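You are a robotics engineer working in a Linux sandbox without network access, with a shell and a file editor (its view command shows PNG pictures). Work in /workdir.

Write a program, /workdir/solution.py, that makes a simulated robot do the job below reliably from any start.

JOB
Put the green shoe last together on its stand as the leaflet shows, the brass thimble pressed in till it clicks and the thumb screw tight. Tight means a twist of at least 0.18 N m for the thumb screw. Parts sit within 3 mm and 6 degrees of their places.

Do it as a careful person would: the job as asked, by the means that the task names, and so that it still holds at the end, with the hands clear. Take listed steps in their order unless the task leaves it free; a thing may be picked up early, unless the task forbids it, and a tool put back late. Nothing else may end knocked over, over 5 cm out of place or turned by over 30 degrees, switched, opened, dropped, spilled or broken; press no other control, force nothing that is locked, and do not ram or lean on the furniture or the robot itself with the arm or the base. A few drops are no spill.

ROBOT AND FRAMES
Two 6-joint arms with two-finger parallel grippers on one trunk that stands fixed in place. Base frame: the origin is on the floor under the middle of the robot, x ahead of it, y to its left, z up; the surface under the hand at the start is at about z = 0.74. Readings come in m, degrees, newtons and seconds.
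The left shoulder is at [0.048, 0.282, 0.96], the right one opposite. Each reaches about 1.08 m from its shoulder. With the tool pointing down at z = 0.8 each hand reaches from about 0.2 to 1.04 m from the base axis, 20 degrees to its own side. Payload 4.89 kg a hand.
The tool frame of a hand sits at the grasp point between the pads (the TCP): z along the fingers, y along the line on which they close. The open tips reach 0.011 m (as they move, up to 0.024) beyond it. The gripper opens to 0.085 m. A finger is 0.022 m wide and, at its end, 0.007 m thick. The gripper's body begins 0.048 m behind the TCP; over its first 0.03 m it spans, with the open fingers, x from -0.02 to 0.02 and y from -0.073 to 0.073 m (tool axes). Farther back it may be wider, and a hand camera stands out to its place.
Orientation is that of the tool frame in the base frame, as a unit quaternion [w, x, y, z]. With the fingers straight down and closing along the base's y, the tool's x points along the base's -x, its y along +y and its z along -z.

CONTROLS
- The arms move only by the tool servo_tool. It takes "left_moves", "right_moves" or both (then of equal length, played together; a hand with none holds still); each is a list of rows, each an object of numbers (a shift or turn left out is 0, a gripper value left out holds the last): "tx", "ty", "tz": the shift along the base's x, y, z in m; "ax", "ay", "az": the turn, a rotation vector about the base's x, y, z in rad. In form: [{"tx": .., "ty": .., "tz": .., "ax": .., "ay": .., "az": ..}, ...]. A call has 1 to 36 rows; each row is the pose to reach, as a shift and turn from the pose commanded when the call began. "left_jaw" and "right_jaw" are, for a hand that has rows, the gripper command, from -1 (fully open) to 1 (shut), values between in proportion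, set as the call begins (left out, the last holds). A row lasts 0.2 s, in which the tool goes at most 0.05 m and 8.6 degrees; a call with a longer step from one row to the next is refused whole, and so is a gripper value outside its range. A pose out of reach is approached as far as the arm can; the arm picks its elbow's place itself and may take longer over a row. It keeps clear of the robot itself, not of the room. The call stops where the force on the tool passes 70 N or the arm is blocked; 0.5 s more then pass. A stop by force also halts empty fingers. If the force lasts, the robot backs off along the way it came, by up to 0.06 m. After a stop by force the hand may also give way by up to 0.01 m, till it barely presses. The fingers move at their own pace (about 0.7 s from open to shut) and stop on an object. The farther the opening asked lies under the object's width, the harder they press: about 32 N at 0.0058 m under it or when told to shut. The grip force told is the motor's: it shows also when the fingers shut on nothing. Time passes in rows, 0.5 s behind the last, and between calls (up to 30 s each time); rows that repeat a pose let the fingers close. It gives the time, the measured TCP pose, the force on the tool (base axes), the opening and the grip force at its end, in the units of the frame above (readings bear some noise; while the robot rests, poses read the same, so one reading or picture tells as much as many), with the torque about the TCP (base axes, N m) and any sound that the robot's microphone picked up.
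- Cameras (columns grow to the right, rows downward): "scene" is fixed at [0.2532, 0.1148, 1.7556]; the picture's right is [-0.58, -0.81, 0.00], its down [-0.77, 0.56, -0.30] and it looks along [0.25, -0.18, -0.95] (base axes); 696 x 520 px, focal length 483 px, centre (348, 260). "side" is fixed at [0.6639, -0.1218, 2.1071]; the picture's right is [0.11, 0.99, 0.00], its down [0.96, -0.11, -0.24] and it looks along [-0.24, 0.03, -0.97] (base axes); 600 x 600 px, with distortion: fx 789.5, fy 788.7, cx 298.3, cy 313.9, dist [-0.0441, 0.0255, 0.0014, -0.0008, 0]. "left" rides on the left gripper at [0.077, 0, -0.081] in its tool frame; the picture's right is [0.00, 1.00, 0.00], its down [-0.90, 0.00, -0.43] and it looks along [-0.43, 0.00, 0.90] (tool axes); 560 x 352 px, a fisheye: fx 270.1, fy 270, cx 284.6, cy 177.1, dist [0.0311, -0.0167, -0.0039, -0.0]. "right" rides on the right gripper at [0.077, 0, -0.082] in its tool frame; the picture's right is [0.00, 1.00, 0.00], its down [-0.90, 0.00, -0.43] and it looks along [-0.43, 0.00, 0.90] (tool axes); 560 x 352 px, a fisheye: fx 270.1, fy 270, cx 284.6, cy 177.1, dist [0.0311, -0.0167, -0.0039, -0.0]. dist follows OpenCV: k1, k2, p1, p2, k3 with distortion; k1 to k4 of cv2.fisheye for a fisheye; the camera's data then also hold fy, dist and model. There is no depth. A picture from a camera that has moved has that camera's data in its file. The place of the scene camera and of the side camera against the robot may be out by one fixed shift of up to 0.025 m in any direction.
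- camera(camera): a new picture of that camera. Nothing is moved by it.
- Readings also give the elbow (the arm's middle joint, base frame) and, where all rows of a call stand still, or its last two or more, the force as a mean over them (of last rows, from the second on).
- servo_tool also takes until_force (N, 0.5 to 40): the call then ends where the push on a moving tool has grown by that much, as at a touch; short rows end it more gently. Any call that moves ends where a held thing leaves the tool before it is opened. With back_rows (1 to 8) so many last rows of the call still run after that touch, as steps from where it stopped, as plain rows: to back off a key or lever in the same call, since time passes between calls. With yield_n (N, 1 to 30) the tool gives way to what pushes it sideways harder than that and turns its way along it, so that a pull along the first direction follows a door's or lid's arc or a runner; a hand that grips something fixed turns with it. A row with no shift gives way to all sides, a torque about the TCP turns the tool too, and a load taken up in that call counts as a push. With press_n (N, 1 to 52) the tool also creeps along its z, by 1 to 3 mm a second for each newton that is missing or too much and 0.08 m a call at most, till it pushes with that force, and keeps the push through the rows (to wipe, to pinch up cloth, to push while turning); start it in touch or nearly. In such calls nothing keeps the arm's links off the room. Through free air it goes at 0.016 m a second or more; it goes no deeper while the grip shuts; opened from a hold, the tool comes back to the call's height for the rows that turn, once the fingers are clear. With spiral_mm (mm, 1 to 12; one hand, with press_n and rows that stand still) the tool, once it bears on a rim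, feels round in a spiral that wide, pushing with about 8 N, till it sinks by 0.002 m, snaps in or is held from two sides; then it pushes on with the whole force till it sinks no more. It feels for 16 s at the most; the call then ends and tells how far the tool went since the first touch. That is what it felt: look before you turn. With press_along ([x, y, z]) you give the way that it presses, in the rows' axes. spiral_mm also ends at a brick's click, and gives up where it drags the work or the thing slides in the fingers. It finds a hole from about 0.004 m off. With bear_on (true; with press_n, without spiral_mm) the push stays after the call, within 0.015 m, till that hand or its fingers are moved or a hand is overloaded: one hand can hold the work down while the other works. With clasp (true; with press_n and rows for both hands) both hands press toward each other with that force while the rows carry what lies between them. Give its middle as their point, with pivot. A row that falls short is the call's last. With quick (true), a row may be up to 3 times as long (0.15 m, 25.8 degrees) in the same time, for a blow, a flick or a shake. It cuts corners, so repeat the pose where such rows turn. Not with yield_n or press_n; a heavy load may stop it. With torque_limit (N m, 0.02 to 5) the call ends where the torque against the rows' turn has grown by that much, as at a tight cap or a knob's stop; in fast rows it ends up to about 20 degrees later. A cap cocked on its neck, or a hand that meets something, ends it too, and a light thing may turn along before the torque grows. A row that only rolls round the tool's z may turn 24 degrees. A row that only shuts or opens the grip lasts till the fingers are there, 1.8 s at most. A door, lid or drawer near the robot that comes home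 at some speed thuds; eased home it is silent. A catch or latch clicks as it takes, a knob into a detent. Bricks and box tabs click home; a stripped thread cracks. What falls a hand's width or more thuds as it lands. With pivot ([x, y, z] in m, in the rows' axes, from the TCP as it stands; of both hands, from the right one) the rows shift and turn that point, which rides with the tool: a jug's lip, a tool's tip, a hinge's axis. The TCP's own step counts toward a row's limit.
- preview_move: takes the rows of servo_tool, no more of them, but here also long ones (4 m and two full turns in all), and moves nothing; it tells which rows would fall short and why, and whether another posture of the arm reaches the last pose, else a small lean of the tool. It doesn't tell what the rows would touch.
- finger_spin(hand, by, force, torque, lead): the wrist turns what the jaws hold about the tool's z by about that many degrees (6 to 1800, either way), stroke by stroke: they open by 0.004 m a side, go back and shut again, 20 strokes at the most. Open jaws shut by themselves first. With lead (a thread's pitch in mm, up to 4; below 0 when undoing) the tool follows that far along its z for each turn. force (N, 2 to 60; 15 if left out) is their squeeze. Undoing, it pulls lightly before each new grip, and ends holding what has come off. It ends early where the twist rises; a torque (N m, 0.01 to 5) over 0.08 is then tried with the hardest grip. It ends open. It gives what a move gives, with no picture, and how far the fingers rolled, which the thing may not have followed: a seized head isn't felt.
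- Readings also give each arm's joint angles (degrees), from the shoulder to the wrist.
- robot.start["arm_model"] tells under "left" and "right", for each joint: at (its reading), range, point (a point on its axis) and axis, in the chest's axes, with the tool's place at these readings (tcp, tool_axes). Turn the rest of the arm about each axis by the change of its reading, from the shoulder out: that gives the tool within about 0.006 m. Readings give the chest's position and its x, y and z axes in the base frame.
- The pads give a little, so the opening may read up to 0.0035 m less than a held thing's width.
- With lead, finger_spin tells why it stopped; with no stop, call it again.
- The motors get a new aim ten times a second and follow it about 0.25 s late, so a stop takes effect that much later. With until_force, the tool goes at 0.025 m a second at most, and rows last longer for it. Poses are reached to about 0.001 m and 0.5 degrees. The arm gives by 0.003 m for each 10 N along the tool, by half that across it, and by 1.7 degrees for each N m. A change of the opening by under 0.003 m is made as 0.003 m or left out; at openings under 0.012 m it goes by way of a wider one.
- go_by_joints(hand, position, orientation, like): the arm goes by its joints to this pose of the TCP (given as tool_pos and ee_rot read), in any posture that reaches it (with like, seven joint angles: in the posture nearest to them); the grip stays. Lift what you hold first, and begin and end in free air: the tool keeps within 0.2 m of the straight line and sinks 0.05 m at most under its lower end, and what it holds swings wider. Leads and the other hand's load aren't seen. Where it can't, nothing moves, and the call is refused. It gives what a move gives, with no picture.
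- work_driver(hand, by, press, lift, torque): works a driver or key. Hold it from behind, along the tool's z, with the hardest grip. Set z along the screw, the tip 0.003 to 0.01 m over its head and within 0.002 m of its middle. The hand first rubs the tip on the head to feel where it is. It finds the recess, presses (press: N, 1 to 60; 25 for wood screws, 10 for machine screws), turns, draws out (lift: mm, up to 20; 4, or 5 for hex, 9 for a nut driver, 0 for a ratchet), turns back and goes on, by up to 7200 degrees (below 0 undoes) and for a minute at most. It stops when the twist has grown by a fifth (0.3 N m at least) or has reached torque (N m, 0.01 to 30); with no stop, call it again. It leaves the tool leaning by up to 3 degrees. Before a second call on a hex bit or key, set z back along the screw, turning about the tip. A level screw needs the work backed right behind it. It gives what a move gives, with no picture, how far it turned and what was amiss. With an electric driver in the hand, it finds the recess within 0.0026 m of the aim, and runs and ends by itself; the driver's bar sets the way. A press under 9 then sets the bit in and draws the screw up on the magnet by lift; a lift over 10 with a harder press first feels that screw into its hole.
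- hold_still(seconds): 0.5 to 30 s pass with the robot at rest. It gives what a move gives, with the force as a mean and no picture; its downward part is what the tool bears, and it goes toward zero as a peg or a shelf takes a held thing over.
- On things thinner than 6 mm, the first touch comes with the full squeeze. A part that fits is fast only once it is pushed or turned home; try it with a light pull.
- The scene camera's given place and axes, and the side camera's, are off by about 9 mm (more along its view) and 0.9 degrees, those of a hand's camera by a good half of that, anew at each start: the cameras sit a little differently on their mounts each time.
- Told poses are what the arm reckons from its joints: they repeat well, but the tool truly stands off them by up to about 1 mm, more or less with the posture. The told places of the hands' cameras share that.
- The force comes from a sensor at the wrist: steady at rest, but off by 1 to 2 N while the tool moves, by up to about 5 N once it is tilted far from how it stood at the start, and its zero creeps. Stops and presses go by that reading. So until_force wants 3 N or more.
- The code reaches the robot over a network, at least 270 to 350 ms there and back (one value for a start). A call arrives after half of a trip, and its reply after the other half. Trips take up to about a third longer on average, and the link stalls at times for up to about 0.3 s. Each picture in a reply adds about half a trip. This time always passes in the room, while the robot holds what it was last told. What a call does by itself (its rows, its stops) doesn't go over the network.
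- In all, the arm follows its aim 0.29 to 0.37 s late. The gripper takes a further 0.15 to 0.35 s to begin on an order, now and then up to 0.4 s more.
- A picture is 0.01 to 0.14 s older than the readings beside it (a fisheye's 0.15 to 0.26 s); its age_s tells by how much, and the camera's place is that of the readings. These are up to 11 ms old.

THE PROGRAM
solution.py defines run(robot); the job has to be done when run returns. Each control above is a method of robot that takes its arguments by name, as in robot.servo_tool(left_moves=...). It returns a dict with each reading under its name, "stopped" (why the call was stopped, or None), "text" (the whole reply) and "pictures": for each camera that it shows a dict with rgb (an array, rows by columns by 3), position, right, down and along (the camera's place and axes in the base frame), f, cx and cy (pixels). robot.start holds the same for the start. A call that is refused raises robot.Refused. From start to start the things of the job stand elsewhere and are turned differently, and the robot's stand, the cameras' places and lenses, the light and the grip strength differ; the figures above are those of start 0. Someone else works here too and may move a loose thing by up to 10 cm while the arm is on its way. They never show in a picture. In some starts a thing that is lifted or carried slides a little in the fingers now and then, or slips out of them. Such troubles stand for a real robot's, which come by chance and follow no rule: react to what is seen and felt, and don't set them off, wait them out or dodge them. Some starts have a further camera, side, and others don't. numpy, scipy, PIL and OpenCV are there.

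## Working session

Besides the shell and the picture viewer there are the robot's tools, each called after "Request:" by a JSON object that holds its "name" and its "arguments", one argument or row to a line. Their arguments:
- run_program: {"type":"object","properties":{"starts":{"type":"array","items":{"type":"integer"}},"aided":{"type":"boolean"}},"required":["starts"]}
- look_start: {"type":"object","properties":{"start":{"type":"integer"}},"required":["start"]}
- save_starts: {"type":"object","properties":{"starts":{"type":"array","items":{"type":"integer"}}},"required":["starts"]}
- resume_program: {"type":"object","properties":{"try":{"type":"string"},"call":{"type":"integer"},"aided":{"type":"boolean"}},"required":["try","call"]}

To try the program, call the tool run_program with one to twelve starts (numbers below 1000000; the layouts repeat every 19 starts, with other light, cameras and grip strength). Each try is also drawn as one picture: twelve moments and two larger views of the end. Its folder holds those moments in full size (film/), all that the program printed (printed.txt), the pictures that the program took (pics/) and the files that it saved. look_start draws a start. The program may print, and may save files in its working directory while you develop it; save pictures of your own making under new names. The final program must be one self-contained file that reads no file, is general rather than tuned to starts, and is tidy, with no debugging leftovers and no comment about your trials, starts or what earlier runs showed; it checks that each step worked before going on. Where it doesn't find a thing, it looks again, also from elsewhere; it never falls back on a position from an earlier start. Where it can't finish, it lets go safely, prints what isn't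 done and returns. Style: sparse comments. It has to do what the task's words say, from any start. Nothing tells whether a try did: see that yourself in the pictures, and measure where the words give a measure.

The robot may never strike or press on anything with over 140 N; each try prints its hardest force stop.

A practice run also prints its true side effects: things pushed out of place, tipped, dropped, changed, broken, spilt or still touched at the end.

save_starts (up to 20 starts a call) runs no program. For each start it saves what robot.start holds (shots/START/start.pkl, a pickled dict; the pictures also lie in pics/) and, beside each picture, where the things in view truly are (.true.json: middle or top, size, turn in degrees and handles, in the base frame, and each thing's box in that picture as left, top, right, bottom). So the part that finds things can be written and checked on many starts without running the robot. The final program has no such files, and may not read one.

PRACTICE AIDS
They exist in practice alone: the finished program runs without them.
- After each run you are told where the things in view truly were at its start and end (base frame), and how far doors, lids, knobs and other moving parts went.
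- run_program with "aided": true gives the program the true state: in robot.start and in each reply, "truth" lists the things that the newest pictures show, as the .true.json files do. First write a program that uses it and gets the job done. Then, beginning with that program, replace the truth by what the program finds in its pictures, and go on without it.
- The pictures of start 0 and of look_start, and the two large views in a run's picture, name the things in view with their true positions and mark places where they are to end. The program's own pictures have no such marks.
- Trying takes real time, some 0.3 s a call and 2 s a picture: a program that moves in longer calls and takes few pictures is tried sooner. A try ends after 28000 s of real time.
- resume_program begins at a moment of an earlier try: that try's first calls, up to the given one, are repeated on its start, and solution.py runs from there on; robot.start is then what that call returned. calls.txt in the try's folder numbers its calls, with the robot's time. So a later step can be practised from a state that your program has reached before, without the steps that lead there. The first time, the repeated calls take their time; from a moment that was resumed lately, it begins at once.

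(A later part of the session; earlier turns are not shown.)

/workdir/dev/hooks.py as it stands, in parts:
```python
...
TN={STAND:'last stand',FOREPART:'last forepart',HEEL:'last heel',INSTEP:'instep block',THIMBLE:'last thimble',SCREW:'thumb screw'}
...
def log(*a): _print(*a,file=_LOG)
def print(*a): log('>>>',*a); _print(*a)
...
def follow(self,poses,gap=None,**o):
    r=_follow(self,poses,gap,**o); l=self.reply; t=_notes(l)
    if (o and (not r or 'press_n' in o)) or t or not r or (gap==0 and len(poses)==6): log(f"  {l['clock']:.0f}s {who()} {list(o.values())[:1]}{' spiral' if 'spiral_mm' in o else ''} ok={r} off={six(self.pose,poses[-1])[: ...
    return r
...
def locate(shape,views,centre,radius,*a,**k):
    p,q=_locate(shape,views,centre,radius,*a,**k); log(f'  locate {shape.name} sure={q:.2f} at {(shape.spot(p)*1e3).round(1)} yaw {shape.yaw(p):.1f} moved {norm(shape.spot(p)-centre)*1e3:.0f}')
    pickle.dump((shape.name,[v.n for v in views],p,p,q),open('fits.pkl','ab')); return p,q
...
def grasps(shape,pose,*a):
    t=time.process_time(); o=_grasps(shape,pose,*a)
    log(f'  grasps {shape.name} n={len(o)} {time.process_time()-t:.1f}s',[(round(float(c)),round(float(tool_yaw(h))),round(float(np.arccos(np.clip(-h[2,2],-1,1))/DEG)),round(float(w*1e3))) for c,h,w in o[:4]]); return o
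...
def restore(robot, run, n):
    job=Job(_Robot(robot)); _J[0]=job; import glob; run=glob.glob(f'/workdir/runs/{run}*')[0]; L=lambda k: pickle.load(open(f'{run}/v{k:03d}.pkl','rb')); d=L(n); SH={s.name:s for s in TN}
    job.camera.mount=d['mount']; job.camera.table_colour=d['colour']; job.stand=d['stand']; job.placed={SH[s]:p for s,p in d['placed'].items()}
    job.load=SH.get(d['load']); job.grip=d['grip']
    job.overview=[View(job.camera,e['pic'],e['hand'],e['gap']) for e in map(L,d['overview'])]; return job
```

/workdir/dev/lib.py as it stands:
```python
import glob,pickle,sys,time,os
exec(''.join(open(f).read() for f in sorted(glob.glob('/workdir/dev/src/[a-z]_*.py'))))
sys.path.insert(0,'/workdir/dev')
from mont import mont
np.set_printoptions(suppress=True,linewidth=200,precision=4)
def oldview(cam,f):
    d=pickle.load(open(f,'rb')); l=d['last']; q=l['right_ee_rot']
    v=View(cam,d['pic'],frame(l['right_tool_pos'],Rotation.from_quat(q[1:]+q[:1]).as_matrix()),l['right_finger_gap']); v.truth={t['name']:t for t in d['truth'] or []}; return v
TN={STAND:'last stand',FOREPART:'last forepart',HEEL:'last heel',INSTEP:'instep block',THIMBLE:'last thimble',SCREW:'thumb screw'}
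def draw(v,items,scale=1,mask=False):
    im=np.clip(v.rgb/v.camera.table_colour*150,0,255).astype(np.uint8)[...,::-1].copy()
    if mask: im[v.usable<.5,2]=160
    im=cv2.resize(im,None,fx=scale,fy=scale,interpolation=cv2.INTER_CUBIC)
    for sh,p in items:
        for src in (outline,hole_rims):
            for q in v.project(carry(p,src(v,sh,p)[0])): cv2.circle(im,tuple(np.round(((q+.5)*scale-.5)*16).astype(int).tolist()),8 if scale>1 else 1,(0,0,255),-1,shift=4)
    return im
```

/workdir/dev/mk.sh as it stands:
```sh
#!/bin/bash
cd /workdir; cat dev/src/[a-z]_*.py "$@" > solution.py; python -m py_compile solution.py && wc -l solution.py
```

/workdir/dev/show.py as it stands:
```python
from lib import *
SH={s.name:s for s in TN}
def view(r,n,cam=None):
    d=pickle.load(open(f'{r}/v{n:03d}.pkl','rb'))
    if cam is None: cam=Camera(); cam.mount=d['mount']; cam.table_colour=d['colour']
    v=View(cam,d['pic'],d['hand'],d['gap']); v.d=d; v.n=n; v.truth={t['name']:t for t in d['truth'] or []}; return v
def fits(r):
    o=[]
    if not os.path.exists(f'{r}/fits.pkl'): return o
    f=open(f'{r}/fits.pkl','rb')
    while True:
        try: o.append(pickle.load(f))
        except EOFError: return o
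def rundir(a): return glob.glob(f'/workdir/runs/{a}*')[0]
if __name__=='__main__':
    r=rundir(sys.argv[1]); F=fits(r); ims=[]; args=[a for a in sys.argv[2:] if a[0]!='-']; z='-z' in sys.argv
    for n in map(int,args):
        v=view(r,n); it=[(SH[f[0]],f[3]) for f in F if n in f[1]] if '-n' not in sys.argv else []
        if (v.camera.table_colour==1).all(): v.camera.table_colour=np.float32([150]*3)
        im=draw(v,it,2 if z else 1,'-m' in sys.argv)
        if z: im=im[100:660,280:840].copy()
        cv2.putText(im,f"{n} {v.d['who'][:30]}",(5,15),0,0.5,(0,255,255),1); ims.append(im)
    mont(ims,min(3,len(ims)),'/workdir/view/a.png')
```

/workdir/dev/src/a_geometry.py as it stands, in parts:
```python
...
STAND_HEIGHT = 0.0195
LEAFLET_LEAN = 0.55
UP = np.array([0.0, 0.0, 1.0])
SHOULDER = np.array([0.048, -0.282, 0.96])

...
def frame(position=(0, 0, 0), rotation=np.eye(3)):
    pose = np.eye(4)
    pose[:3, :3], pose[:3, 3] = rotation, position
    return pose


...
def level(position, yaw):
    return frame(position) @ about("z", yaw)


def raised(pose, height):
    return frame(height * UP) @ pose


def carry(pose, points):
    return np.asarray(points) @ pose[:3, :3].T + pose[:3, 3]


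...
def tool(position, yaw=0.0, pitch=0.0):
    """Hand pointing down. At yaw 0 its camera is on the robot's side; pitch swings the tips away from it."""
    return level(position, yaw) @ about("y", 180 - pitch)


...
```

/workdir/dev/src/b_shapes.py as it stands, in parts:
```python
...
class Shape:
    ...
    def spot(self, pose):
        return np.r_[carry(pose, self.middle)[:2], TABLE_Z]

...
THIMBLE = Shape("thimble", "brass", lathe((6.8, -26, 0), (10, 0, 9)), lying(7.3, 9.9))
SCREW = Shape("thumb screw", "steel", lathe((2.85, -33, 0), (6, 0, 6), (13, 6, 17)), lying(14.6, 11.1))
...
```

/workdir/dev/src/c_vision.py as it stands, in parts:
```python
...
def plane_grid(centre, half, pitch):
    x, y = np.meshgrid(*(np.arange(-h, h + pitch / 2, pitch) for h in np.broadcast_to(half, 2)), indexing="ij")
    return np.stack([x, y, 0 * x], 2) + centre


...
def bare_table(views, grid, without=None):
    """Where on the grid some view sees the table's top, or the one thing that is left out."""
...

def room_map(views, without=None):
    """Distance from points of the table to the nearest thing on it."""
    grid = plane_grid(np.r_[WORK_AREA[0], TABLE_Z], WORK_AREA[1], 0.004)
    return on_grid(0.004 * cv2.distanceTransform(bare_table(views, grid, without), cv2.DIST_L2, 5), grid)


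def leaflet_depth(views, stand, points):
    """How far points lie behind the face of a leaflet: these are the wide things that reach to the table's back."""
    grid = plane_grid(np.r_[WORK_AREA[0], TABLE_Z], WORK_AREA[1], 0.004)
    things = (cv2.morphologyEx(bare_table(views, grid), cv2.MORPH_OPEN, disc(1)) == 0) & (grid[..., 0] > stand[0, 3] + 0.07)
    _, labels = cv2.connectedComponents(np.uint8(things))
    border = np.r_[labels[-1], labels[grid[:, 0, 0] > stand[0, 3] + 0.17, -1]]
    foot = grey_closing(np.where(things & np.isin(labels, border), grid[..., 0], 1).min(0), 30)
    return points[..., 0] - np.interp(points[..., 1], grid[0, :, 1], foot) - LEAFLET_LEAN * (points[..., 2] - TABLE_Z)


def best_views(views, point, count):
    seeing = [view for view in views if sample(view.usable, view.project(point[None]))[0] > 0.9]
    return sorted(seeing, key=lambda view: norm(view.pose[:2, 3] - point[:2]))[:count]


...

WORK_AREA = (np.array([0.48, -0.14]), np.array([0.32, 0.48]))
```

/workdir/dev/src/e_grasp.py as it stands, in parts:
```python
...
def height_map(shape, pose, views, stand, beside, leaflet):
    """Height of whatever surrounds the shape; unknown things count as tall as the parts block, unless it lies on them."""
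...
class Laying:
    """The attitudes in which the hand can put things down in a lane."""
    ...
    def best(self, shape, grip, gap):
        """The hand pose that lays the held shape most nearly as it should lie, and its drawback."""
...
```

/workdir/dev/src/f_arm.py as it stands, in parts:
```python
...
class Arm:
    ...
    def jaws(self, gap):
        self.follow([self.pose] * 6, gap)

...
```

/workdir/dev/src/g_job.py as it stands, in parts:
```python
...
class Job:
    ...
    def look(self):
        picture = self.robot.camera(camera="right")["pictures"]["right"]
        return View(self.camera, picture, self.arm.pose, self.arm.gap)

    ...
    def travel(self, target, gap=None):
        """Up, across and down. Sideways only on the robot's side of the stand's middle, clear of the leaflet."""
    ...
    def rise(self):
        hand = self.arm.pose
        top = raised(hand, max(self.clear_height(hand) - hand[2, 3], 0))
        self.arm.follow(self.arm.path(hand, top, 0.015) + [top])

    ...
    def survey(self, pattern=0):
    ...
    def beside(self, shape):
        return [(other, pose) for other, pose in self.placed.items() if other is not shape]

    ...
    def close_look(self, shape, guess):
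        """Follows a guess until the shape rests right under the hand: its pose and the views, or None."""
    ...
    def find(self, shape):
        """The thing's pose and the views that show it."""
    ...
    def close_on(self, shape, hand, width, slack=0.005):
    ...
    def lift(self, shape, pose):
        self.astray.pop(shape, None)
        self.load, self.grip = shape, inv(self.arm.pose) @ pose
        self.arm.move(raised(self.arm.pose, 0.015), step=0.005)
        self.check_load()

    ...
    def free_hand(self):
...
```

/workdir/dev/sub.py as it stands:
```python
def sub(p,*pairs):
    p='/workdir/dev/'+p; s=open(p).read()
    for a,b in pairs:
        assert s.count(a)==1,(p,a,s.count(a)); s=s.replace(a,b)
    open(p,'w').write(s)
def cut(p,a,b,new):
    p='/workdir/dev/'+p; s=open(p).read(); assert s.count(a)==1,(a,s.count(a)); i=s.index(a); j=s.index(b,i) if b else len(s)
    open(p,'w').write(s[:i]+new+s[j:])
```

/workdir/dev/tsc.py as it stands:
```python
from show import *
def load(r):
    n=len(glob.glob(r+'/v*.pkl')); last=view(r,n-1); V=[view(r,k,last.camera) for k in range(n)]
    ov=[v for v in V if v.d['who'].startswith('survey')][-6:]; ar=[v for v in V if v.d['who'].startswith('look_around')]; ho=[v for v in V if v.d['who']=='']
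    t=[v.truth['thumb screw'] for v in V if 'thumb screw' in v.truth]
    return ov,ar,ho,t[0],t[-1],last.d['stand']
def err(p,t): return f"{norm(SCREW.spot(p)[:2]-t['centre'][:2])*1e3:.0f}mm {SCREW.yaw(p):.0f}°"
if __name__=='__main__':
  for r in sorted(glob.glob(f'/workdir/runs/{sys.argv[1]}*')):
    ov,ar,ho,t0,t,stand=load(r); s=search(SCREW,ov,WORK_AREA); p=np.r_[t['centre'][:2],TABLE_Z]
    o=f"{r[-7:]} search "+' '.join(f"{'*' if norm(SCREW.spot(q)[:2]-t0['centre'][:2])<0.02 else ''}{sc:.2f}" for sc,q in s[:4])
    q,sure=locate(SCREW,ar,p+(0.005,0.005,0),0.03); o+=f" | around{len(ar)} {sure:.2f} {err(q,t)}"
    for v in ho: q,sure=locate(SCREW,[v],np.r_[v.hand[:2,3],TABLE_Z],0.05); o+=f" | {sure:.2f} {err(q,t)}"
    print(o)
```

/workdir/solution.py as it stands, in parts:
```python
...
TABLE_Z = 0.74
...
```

```bash
cd /workdir/dev; cat > cn.sh <<'E'
#!/bin/bash
grep camera /workdir/runs/$1*/calls.txt | sed -n "$(($2+1))p"
E
chmod +x cn.sh; grep -n -m1 -A1 "search thimble" ../runs/021_start33/log.txt | cut -c1-80; ./cn.sh 021_start33 38;  ./cn.sh 021_start33 37; python - <<'P'
from show import *
for n in (37,38,39): print(n,view(rundir('021_start33'),n).d['who'])
P
cat > r5.py <<'E'
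def run(robot):
    job=restore(robot,'021_start33',39); a=job.arm
    for shape in (THIMBLE,SCREW):
      guess=None
      for k,(h,v) in enumerate([(0.012,0.008),(0.1,0.025),(0.012,0.025),(0.1,0.008),(0.04,0.008)]*2):
        try:
            found=guess is not None and job.close_look(shape,guess)
            if not found: job.survey(); found=job.find(shape)
            pose,views=found
            H=height_map(shape,pose,views+best_views(job.overview,shape.spot(pose),3),job.stand,job.beside(shape),job.leaflet)
            L=Laying(level((0.5,-0.36,TABLE_Z),90+37*k%60-30)); _,hand,width=grasps(shape,pose,H,L)[0]
            job.travel(hand@frame((0,0,-0.055)),gap=width+0.011); job.close_on(shape,hand,width,slack=width); job.lift(shape,pose)
            p=raised(L.best(shape,job.grip,a.gap)[0],h); job.travel(p)
            d=frame((0.0,-v,0)) if k<5 else frame((v,0,0)); P=[np.linalg.matrix_power(d,i)@p for i in (1,2,3,4,4,4,4,4,4,4,4,4,4,4,4)]
            a.follow(P,0.05); job.load=None; a.jaws(0.05); job.rise(); job.travel(tool((0.46,-0.36,1.0),0,-10),gap=0.085); w=job.look()
            t=[t for t in w.truth if t['name']==TN[shape]]
            c=np.array(t[0]['centre']); log('RESULT',shape.name,h,v,'y' if k<5 else 'x',((c-carry(P[2]@job.grip,shape.middle))[:2]*1e3).round(),t[0]['tilt'])
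            guess=locate(shape,[w],np.r_[c[:2],TABLE_Z],0.02)[0]; job.astray[shape]=c
        except (Trouble,IndexError) as e: log('RESULT',e); guess=None; job.free_hand()
E
./mk.sh dev/hooks.py dev/r5.py
```

```text
80:  search thimble [(0.58, [321.0, -191.0])]
81-  look 40 close_look<find_resting 
125 258.5 s camera
123 255.3 s camera
37 survey<fit_part
38 survey<fit_part
39 survey<fit_part
1500 solution.py
```

Request:
{"name": "resume_program", "arguments": {
  "try": "021_start33",
  "call": 127,
  "aided": true
}}

```text
start 33: the program ran to its end; ended at 1236 s after 362 calls; force stops 0; side effects: none; picture: runs/023_start33/film.png
truly, at the start (base frame, m): last stand middle [0.527, -0.061, 0.757], turned 169.0 degrees; last forepart middle [0.462, -0.32, 0.762], turned -156.0 degrees; last heel middle [0.371, 0.119, 0.77], turned -69.0 degrees; instep block middle [0.515, 0.133, 0.753], turned 114.0 degrees; last thimble middle [0.321, -0.191, 0.749], turned 175.0 degrees; thumb screw middle [0.637, 0.148, 0.749], turned 53.0 degrees; side panel middle [0.507, 0.286, 0.757], turned -90.0 degrees; toe cap middle [0.582, 0.33, 0.757], turned -90.0 degrees; leaflet middle [0.736, -0.14, 0.873], turned -92.0 degrees; eyestay middle [0.45, 0.33, 0.757], turned 0.0 degrees; overlay board middle [0.495, 0.33, 0.748], turned -90.0 degrees; side panel middle [0.507, 0.374, 0.757], turned 90.0 degrees; eyestay middle [0.4, 0.33, 0.757], turned 0.0 degrees; parts block middle [0.38, -0.04, 0.761], turned -90.0 degrees
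truly, at the end (base frame, m): last stand middle [0.527, -0.061, 0.757], turned 169.0 degrees; last forepart middle [0.522, -0.1, 0.78], turned 169.0 degrees; last heel middle [0.539, 0.003, 0.788], turned 170.0 degrees; instep block middle [0.527, -0.059, 0.804], turned 168.0 degrees; last thimble middle [0.517, -0.256, 0.749], turned 2.0 degrees; thumb screw middle [0.455, -0.397, 0.749], turned -128.0 degrees; clamp button middle [0.33, 0.51, 0.746], turned -90.0 degrees; stitching pallet middle [0.49, 0.57, 0.752], turned -90.0 degrees; side panel middle [0.507, 0.374, 0.757], turned 90.0 degrees; eyestay middle [0.4, 0.33, 0.757], turned 0.0 degrees; eyestay middle [0.45, 0.33, 0.757], turned 0.0 degrees; leaflet middle [0.736, -0.14, 0.873], turned -92.0 degrees; overlay board middle [0.495, 0.33, 0.748], turned -90.0 degrees; parts block middle [0.38, -0.04, 0.761], turned -90.0 degrees; toe cap middle [0.582, 0.33, 0.757], turned -90.0 degrees; mesh vamp middle [0.49, 0.82, 0.759], turned -90.0 degrees
```

```bash
cd /workdir; grep -h RESULT runs/023*/log.txt
```

```text
RESULT thimble 0.012 0.008 y [ 3. 23.] 82
RESULT thimble 0.1 0.025 y [ 66. 210.] 82
RESULT the hand was stopped: stopped in row 4 (right hand): the arm was blocked; the commanded pose is now the measured one
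RESULT thimble 0.1 0.008 y [-5.  1.] 82
RESULT thimble 0.04 0.008 y [  5. 119.] 82
RESULT thimble 0.012 0.008 x [-17.   2.] 82
RESULT thimble 0.1 0.025 x [-40.  14.] 82
RESULT thimble 0.012 0.025 x [-9.  2.] 82
RESULT thimble 0.1 0.008 x [-31.   8.] 82
RESULT thimble 0.04 0.008 x [ -7. 104.] 82
RESULT thumb screw 0.012 0.008 y [-3.  9.] 76
RESULT thumb screw 0.1 0.025 y [ -3. 148.] 75
RESULT thumb screw 0.012 0.025 y [-2. 52.] 75
RESULT thumb screw 0.1 0.008 y [ 16. -26.] 75
RESULT thumb screw 0.04 0.008 y [ 2. 16.] 75
RESULT thumb screw 0.012 0.008 x [-16.  -3.] 76
RESULT thumb screw 0.1 0.025 x [-43. -38.] 75
RESULT thumb screw 0.012 0.025 x [-46.   6.] 90
RESULT thumb screw 0.1 0.008 x [  1. -25.] 75
RESULT thumb screw 0.04 0.008 x [-69. -37.] 75
```

```bash
cd /workdir/dev; grep -B9 "RESULT the hand" ../runs/023*/log.txt | cut -c1-200
```

```text
  look 12 close_look 
  look 13 close_look 
  locate thimble sure=0.78 at [ 566.8 -225.3  740. ] yaw 64.3 moved 2
  grasps thimble n=651 0.3s [(6, 64, 0, 14), (6, -116, 0, 14), (9, -76, 0, 29), (9, 104, 0, 29)]
  393s close_on [] ok=True off=[0.1 0.  0.1] z=0.7656 F=[0.3, 0.3, 0.2] gap=0.0135 
  404s  [] ok=True off=[-0.4  2.4  0.2] z=0.7779 F=[0.1, 0.8, -0.1] gap=0.0499 the right forearm leant on something, up to 43 N hardest press of base, trunk or arm so far: 43 N 
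  406s  [] ok=True off=[0. 0. 0.] z=0.7779 F=[0.2, 0.9, -0.3] gap=0.0499 the right forearm leant on something, up to 35 N hardest press of base, trunk or arm so far: 43 N 
  407s rise [] ok=False off=[ -1.4   0.2 -92. ] z=0.7819 F=[-0.3, 0.1, -0.7] gap=0.0499 the right forearm leant on something, up to 54 N hardest press of base, trunk or arm so far: 43 N stops so far: 
  409s travel [] ok=False off=[  37.6 -103.9 -164.5] z=0.8355 F=[0.9, 0.4, -0.5] gap=0.0853 the right forearm leant on something, up to 22 N hardest press of base, trunk or arm so far: 43 N stops so f
RESULT the hand was stopped: stopped in row 4 (right hand): the arm was blocked; the commanded pose is now the measured one
```

```bash
cd /workdir/dev; grep -c "leant" ../runs/01[4-9]*/log.txt ../runs/02*/log.txt | grep -v ":0"; grep -h "leant" ../runs/021*/log.txt | head -3 | cut -c1-200; python - <<'P'
from tsc import *
for r in sorted(glob.glob('/workdir/runs/020*')+glob.glob('/workdir/runs/021*')):
    v=view(r,15); ov=[view(r,k,v.camera) for k in v.d['overview']]
    T={k:x for w in ov for k,x in w.truth.items()}
    grid=plane_grid((0.52,-0.68,TABLE_Z),(0.16,0.16),0.004); share=bare_table(ov,grid).mean(0)[::-1]; ys=grid[0,::-1,1]
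    print(r[-11:],T['overlay board']['centre'][1],f"{ys[np.argmax(share<0.7)]:.3f}",''.join(str(int(s*9.9)) for s in share[::2]))
import pickle
d=pickle.load(open('/workdir/shots/0/start.pkl','rb')); m=d['arm_model']['right']
for k,x in (m.items() if isinstance(m,dict) else enumerate(m)): print(k,x)
P
```

```text
../runs/023_start33/log.txt:4
020_start38 0.33 -0.592 99999999900000000000000000000000000000000
020_start39 0.28 -0.640 99999999999999900000000000000000000000000
020_start40 0.33 -0.592 99999999900000000000000000000000000000000
020_start41 0.23 -0.688 99999999999999999999900000000000000000000
020_start42 0.33 -0.592 99999999930000000000000000000000000000000
020_start43 0.33 -0.592 99999999900000000000000000000000000000000
020_start44 0.33 -0.592 99999999900000000000000000000000000000000
020_start45 0.33 -0.592 99999999900000000000000000000000000000000
020_start46 0.33 -0.592 99999999900000000000000000000000000000000
020_start47 0.23 -0.688 99999999999999999999900000000000000000000
020_start48 0.344 -0.592 99999999900000000000000000000000000000000
020_start49 0.28 -0.640 99999999999999900000000000000000000000000
021_start29 0.344 -0.592 99999999920000000000000000000000000000000
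021_start30 0.28 -0.644 99999999999999990000000000000000000000000
021_start32 0.33 -0.592 99999999910000000000000000000000000000000
021_start33 0.33 -0.592 99999999900000000000000000000000000000000
021_start35 0.18 -0.736 78999999999999999999999999930000000000000
021_start37 0.23 -0.688 99999999999999999999900000000000000000000
at [-9.87, 21.34, 0.0, 85.03, 106.32, 89.99, -9.78]
range [[-170.0, 170.0], [-95.0, 112.0], [0.0, 0.0], [2.0, 164.0], [-66.0, 273.0], [-170.0, 170.0], [-175.0, 175.0]]
point [[0.06, -0.42, 0.0], [0.0836, -0.284, 0.0], [0.0836, -0.284, 0.0], [0.2136, -0.4396, 0.3958], [0.5842, -0.5041, 0.2853], [0.6059, -0.3789, 0.2853], [0.7044, -0.396, 0.1853]]
axis [[0.0, 0.0, 1.0], [0.1713, 0.9852, 0.0], [0.0, 0.0, 0.0], [0.1713, 0.9852, 0.0], [-0.1713, -0.9852, 0.0], [-0.9852, 0.1713, 0.0009], [-0.0008, 0.0004, -1.0]]
slides [False, False, False, False, False, False, False]
tcp [0.7042, -0.396, 0.0432]
tool_axes [[-1.0, 0.0014, 0.0008], [0.0014, 1.0, 0.0004], [-0.0008, 0.0004, -1.0]]
```

```bash
cd /workdir/dev; python - <<'P'
from sub import *
sub('src/c_vision.py',("WORK_AREA = (np.array([0.48, -0.14]), np.array([0.32, 0.48]))\n\n",""),
("def room_map(",'''def table_grid(pitch):
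    return plane_grid(np.r_[WORK_AREA[0], TABLE_Z], WORK_AREA[1], pitch)


def table_edges(views):
    """The x of the table's front edge and the y of its right end, where the wall stands."""
    grid = table_grid(0.004)
    bare, xs, ys = bare_table(views, grid), grid[:, 0, 0], grid[0, :, 1]
    across, along = bare[:, np.abs(ys + 0.18) < 0.38].mean(1), bare[np.abs(xs - 0.52) < 0.16].mean(0)
    return xs[(across < 0.4) & (xs < 0.36)].max(initial=xs[0]), ys[(along < 0.4) & (ys < -0.55)].max(initial=ys[0])


def room_map('''),
('''nearest thing on it."""
    grid = plane_grid(np.r_[WORK_AREA[0], TABLE_Z], WORK_AREA[1], 0.004)''','''nearest thing on it."""
    grid = table_grid(0.004)'''),
('''the table's back."""
    grid = plane_grid(np.r_[WORK_AREA[0], TABLE_Z], WORK_AREA[1], 0.004)''','''the table's back."""
    grid = table_grid(0.004)'''))
sub('src/a_geometry.py',("LEAFLET_LEAN = 0.55\n","LEAFLET_LEAN = 0.55\nWORK_AREA = (np.array([0.48, -0.2]), np.array([0.32, 0.54]))    # middle and half size\n"))
P
python - <<'P'
from tsc import *
for r in sorted(glob.glob('/workdir/runs/020*')+glob.glob('/workdir/runs/021*')+glob.glob('/workdir/runs/018*')):
    v=view(r,15); ov=[view(r,k,v.camera) for k in v.d['overview']]
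    T={k:x for w in ov for k,x in w.truth.items()}
    grid=table_grid(0.004); sh=bare_table(ov,grid)[:50,np.abs(grid[0,:,1]+0.18)<0.38].mean(1)
    print(r[-11:],T['overlay board']['centre'][:2],np.round(table_edges(ov),3),''.join(str(int(s*9.9)) for s in sh))
P
```

```text
018_start10 [0.433, 0.344] [ 0.22  -0.592] 89345555443322238999999999999999999887766666666667
/018_start3 [0.545, 0.23] [ 0.184 -0.692] 63112234444444455555555555554444445555556999999999
/018_start4 [0.495, 0.33] [ 0.172 -0.592] 65334456656554455555555556656999999999999999999999
/018_start6 [0.495, 0.33] [ 0.268 -0.592] 85334555433322222211000012225999999999999999999887
020_start38 [0.495, 0.33] [ 0.268 -0.592] 52122343333322222110000001127999999999999988887777
020_start39 [0.445, 0.28] [ 0.22 -0.64] 21111233222222227999999999988888888887777887777778
020_start40 [0.445, 0.33] [ 0.22  -0.592] 52112224433322228999999999999999999987777777777779
020_start41 [0.545, 0.23] [ 0.32  -0.688] 63111123333332222211000112221122233333223899999999
020_start42 [0.495, 0.33] [ 0.244 -0.592] 74233345433222222232234455556999999999999999999999
020_start43 [0.495, 0.33] [ 0.268 -0.592] 73234554333322222110000112136999999999999999988888
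020_start44 [0.495, 0.33] [ 0.248 -0.592] 86335544333322222211112444456999999999999999999887
020_start45 [0.445, 0.33] [ 0.22  -0.592] 75233354443332238999999999999888777777777888999999
020_start46 [0.495, 0.33] [ 0.168 -0.592] 75344566677666666665555555566999999999999999999999
020_start47 [0.495, 0.23] [ 0.268 -0.688] 64111233333322222210011123337999999999999999999999
020_start48 [0.433, 0.344] [ 0.224 -0.592] 20000111122222223999999999999999999887666666666667
020_start49 [0.445, 0.28] [ 0.22 -0.64] 42101111233322227999999999999999999987777777777779
021_start29 [0.433, 0.344] [ 0.22  -0.592] 64223345444332339999999999999999999987766666666668
021_start30 [0.445, 0.28] [ 0.216 -0.644] 84223444444333359999999999999999999987777777777789
021_start32 [0.495, 0.33] [ 0.268 -0.592] 53222243333322222211000001124999999999999999998888
021_start33 [0.495, 0.33] [ 0.248 -0.592] 63223345544432222332233445556999999999999999999999
021_start35 [0.445, 0.18] [ 0.22  -0.736] 51011112333322227999999999999999999987776666666678
021_start37 [0.495, 0.23] [ 0.26  -0.688] 41011111333332222222112233446999999999999998888888
```

```bash
cd /workdir/dev; ls; wc -l src/*.py; cat mk.sh; cat src/a_geometry.py src/b_shapes.py
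```

```text
base.py
cal0.pkl
cal0.py
cal1.pkl
cal1.py
carve.py
cn.sh
drops.py
e1.py
e2.py
e3.py
e4.py
feat.py
feat2.py
hooks.py
lg.sh
lib.py
loft.pkl
loft.py
loft2.pkl
loft2.py
m1.py
mk.sh
mont.py
r1.py
r2.py
r3.py
r4.py
r5.py
show.py
showloft.py
src
src_old1
src_old2
st.py
sub.py
t1.py
t10.py
t11.py
t2.py
t3.py
t4.py
t5.py
t6.py
t7.py
t8.py
t9.py
tg.py
tloc.py
ts.py
tsc.py
vis0.py
  105 src/a_geometry.py
  103 src/b_shapes.py
  383 src/c_vision.py
   72 src/d_astray.py
  115 src/e_grasp.py
   90 src/f_arm.py
  536 src/g_job.py
 1404 total
#!/bin/bash
cd /workdir; cat dev/src/[a-z]_*.py "$@" > solution.py; python -m py_compile solution.py && wc -l solution.py
"""Puts the shoe last together on its stand with the right arm, guided by its hand camera.

Poses are 4x4 matrices in the base frame, in metres. The parts share the frame of the last:
origin in the middle of the stand's top, y toward the toe, z up.
"""
from collections import namedtuple
from dataclasses import dataclass
from functools import cached_property, partial
from itertools import product

import cv2
import numpy as np
from numpy.linalg import inv, norm
from scipy.interpolate import CubicSpline
from scipy.ndimage import gaussian_filter1d, grey_closing, map_coordinates
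from scipy.optimize import least_squares
from scipy.spatial.transform import Rotation

MM = 1e-3
DEG = np.pi / 180
TABLE_Z = 0.74
STAND_HEIGHT = 0.0195
LEAFLET_LEAN = 0.55
WORK_AREA = (np.array([0.48, -0.2]), np.array([0.32, 0.54]))    # middle and half size
UP = np.array([0.0, 0.0, 1.0])
SHOULDER = np.array([0.048, -0.282, 0.96])


# ---------------------------------------------------------------- poses

def frame(position=(0, 0, 0), rotation=np.eye(3)):
    pose = np.eye(4)
    pose[:3, :3], pose[:3, 3] = rotation, position
    return pose


def nudge(six):
    return frame(six[:3], Rotation.from_rotvec(six[3:]).as_matrix())


def difference(to, start):
    """Shift and rotation vector, in base axes, that lead from one pose to another."""
    turn = Rotation.from_matrix(to[:3, :3] @ start[:3, :3].T).as_rotvec()
    return np.r_[to[:3, 3] - start[:3, 3], turn]


def about(axis, degrees):
    return frame(rotation=Rotation.from_euler(axis, degrees, degrees=True).as_matrix())


def level(position, yaw):
    return frame(position) @ about("z", yaw)


def raised(pose, height):
    return frame(height * UP) @ pose


def carry(pose, points):
    return np.asarray(points) @ pose[:3, :3].T + pose[:3, 3]


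def wrap(degrees):
    return (degrees + 180) % 360 - 180


def heading(vector):
    return np.arctan2(vector[1], vector[0]) / DEG


def tool(position, yaw=0.0, pitch=0.0):
    """Hand pointing down. At yaw 0 its camera is on the robot's side; pitch swings the tips away from it."""
    return level(position, yaw) @ about("y", 180 - pitch)


def tool_yaw(pose):
    return wrap(heading(pose[:3, 1]) - 90)


def bearing(pose):
    return heading(pose[:3, 3] - SHOULDER)


def wrist_turn(pose):
    """The right arm's last joint, which ends at 175 degrees either way."""
    return wrap(tool_yaw(pose) - bearing(pose))


def reach(gap):
    """How far the finger tips lie beyond the TCP."""
    return 0.0238 - 0.055 * (1 - np.sqrt(1 - ((gap / 2 - 0.005) / 0.057) ** 2))


def box(*axes):
    return np.array(list(product(*axes)), float)


def finger_boxes(gap):
    tip, side = reach(gap), gap / 2
    finger = [box((-0.011, 0.011), (side, side + 0.008), (tip - 0.018, tip)),
              box((-0.011, 0.011), (side, side + 0.016), (tip - 0.038, tip - 0.018)),
              np.r_[box((-0.0195, 0.0195), (side + 0.002, side + 0.030), (tip - 0.040,)),
                    box((-0.0195, 0.0195), (0.004, 0.045 + 0.66 * side), (-0.075,))]]
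    return np.array([piece * (1, sign, 1) for piece in finger for sign in (1, -1)])


# ---------------------------------------------------------------- shapes

# Cross sections of the last in mm: y, left, right, sole, crest, exponent of the superellipse.
SECTIONS = np.array([
    (-110, -2.0, 2.0, 0.3, 48.9, 1.83), (-109, -5.8, 5.6, 0, 53.4, 1.83), (-106.5, -11.3, 10.9, 0, 60.2, 1.84),
    (-102, -17.0, 16.6, 0, 64.3, 1.85), (-96, -22.3, 21.9, 0, 65.3, 1.86), (-88, -26.0, 25.6, 0, 66.0, 1.88),
    (-79, -28.6, 28.1, 0, 66.2, 1.91), (-68, -28.8, 28.7, 0, 66.3, 1.91), (-56, -27.8, 28.9, 0, 67.1, 1.89),
    (-43, -26.0, 29.0, 0, 67.6, 1.87), (-30, -22.7, 29.2, 0, 67.3, 1.86), (-21, -21.6, 29.5, 0, 66.1, 1.89),
    (-12, -22.3, 30.6, 0, 65.5, 1.93), (-4, -23.6, 32.1, 0, 64.7, 1.97), (4, -25.5, 33.8, 0, 59.1, 2.03),
    (12, -28.9, 35.8, 0, 52.8, 2.12), (20, -33.9, 38.0, 0, 47.1, 2.21), (27, -38.0, 39.3, 0, 42.3, 2.29),
    (36, -41.0, 39.8, 0, 37.7, 2.35), (46, -43.0, 39.7, 0, 33.6, 2.41), (56, -43.6, 39.4, 0, 30.9, 2.47),
    (66, -42.9, 36.6, 0.3, 28.5, 2.53), (76, -41.6, 32.0, 0.9, 25.8, 2.62), (85, -38.9, 26.9, 1.7, 23.5, 2.69),
    (93, -34.8, 20.6, 2.8, 21.5, 2.76), (99, -29.8, 13.9, 4.1, 19.6, 2.81), (104, -23.7, 6.9, 5.1, 17.8, 2.85),
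    (107.5, -18.1, 1.3, 5.8, 16.2, 2.88), (109.3, -13.4, -3.6, 6.7, 14.3, 2.89), (110, -10.3, -6.5, 7.8, 12.0, 2.9)])
DECK, TOP = 33.0, 59.6


def section(y, low, high):
    left, right, sole, crest, n = (np.interp(y, SECTIONS[:, 0], column) for column in SECTIONS.T[1:])
    low, high = max(low, sole), min(high, crest - 0.1)
    z = low + (high - low) * np.array([0, 0.06, 0.2, 0.38, 0.55, 0.7, 0.82, 0.91, 0.97, 1])
    half = (1 - ((z - sole) / (crest - sole)) ** n) ** (1 / n) * (right - left - 0.3) / 2
    return np.c_[(left + right) / 2 + np.r_[half, -half], np.full(2 * len(z), y), np.r_[z, z]] * MM


def loft(start, end, low=0.0, high=TOP):
    ys = [start, *(y for y in SECTIONS[:, 0] if start + 2 < y < end - 2 or 100 < abs(y) < 110 and start < y < end), end]
    rings = [section(y, low, high) for y in ys]
    return np.array([np.r_[a, b] for a, b in zip(rings, rings[1:])])


def circle(radius, centre, count=20):
    angle = np.arange(count) * 2 * np.pi / count
    return (np.c_[radius * np.cos(angle), radius * np.sin(angle), 0 * angle] + centre) * MM


def lathe(*steps):
    return np.array([np.r_[circle(r, (0, 0, low)), circle(r, (0, 0, high))] for r, low, high in steps])


def lying(tilt, height):
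    """Rest pose of a turned part, its head toward +x."""
    return frame((0, 0, height * MM)) @ about("y", 90 - tilt)


def white_line(count=200):
    """Points and tangents of the outline that is drawn on the stand."""
    knots = np.r_[SECTIONS[:, [2, 0]], SECTIONS[::-1][:, [1, 0]], SECTIONS[:1, [2, 0]]] * MM
    length = np.r_[0, np.cumsum(norm(np.diff(knots, axis=0), axis=1))]
    spline = CubicSpline(length, np.c_[knots, 0 * length], bc_type="periodic")
    at = np.arange(count) * length[-1] / count
    return spline(at), spline(at, 1)


@dataclass(frozen=True, eq=False)
class Shape:
    name: str
    colour: str
    pieces: np.ndarray      # convex pieces, as corner points
    lie: np.ndarray         # pose when it rests on a top at z = 0
    holes: tuple = ()       # radius and centre in mm
    unsure: tuple = ()      # low and high corner in mm of a region where the pieces miss its outline

    @cached_property
    def skin(self):
        """Points all over its sides, the most scattered ones first."""
        points = np.linspace(self.pieces[:, :20], self.pieces[:, 20:], 9).reshape(-1, 3)
        chosen, distance = [], norm(points - points.mean(0), axis=1)
        for _ in range(300):
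            chosen.append(points[distance.argmax()])
            distance = np.minimum(distance, norm(points - chosen[-1], axis=1))
        return np.array(chosen)

    @cached_property
    def middle(self):
        return (self.pieces.min((0, 1)) + self.pieces.max((0, 1))) / 2

    @cached_property
    def rest(self):
        return frame(carry(self.lie, self.middle) * (-1, -1, 0)) @ self.lie

    def resting(self, position, yaw):
        return level(position, yaw) @ self.rest

    def spot(self, pose):
        return np.r_[carry(pose, self.middle)[:2], TABLE_Z]

    def yaw(self, pose):
        return heading(pose[:3, self.lie[0, :3].argmax()])


STAND = Shape("stand", "slate", box((-0.06, 0.06), (-0.13, 0.13), (-STAND_HEIGHT, 0))[None], frame(STAND_HEIGHT * UP))
FOREPART = Shape("forepart", "green", np.r_[loft(-30.2, 26.3, high=DECK), loft(26.3, 110)], frame(),
                 ((3.2, (2.8, -7.8, DECK)),), ((-12, -40, -1), (18, -27, 70)))
HEEL = Shape("heel", "green", loft(-110, -31.4), frame(),
             ((7.25, (-0.2, -68, TOP)),), ((-21, -40, -1), (21, 0, 45)))
INSTEP = Shape("instep block", "green", loft(-30.8, 25.7, low=DECK) + (0, 0.0008, 0), frame(-DECK * MM * UP),
               ((3.6, (2.8, -7.8, TOP)),))
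THIMBLE = Shape("thimble", "brass", lathe((6.8, -26, 0), (10, 0, 9)), lying(7.3, 9.9))
SCREW = Shape("thumb screw", "steel", lathe((2.85, -33, 0), (6, 0, 6), (13, 6, 17)), lying(14.6, 11.1))

PLUGS = {FOREPART: INSTEP, HEEL: THIMBLE, INSTEP: SCREW}
```

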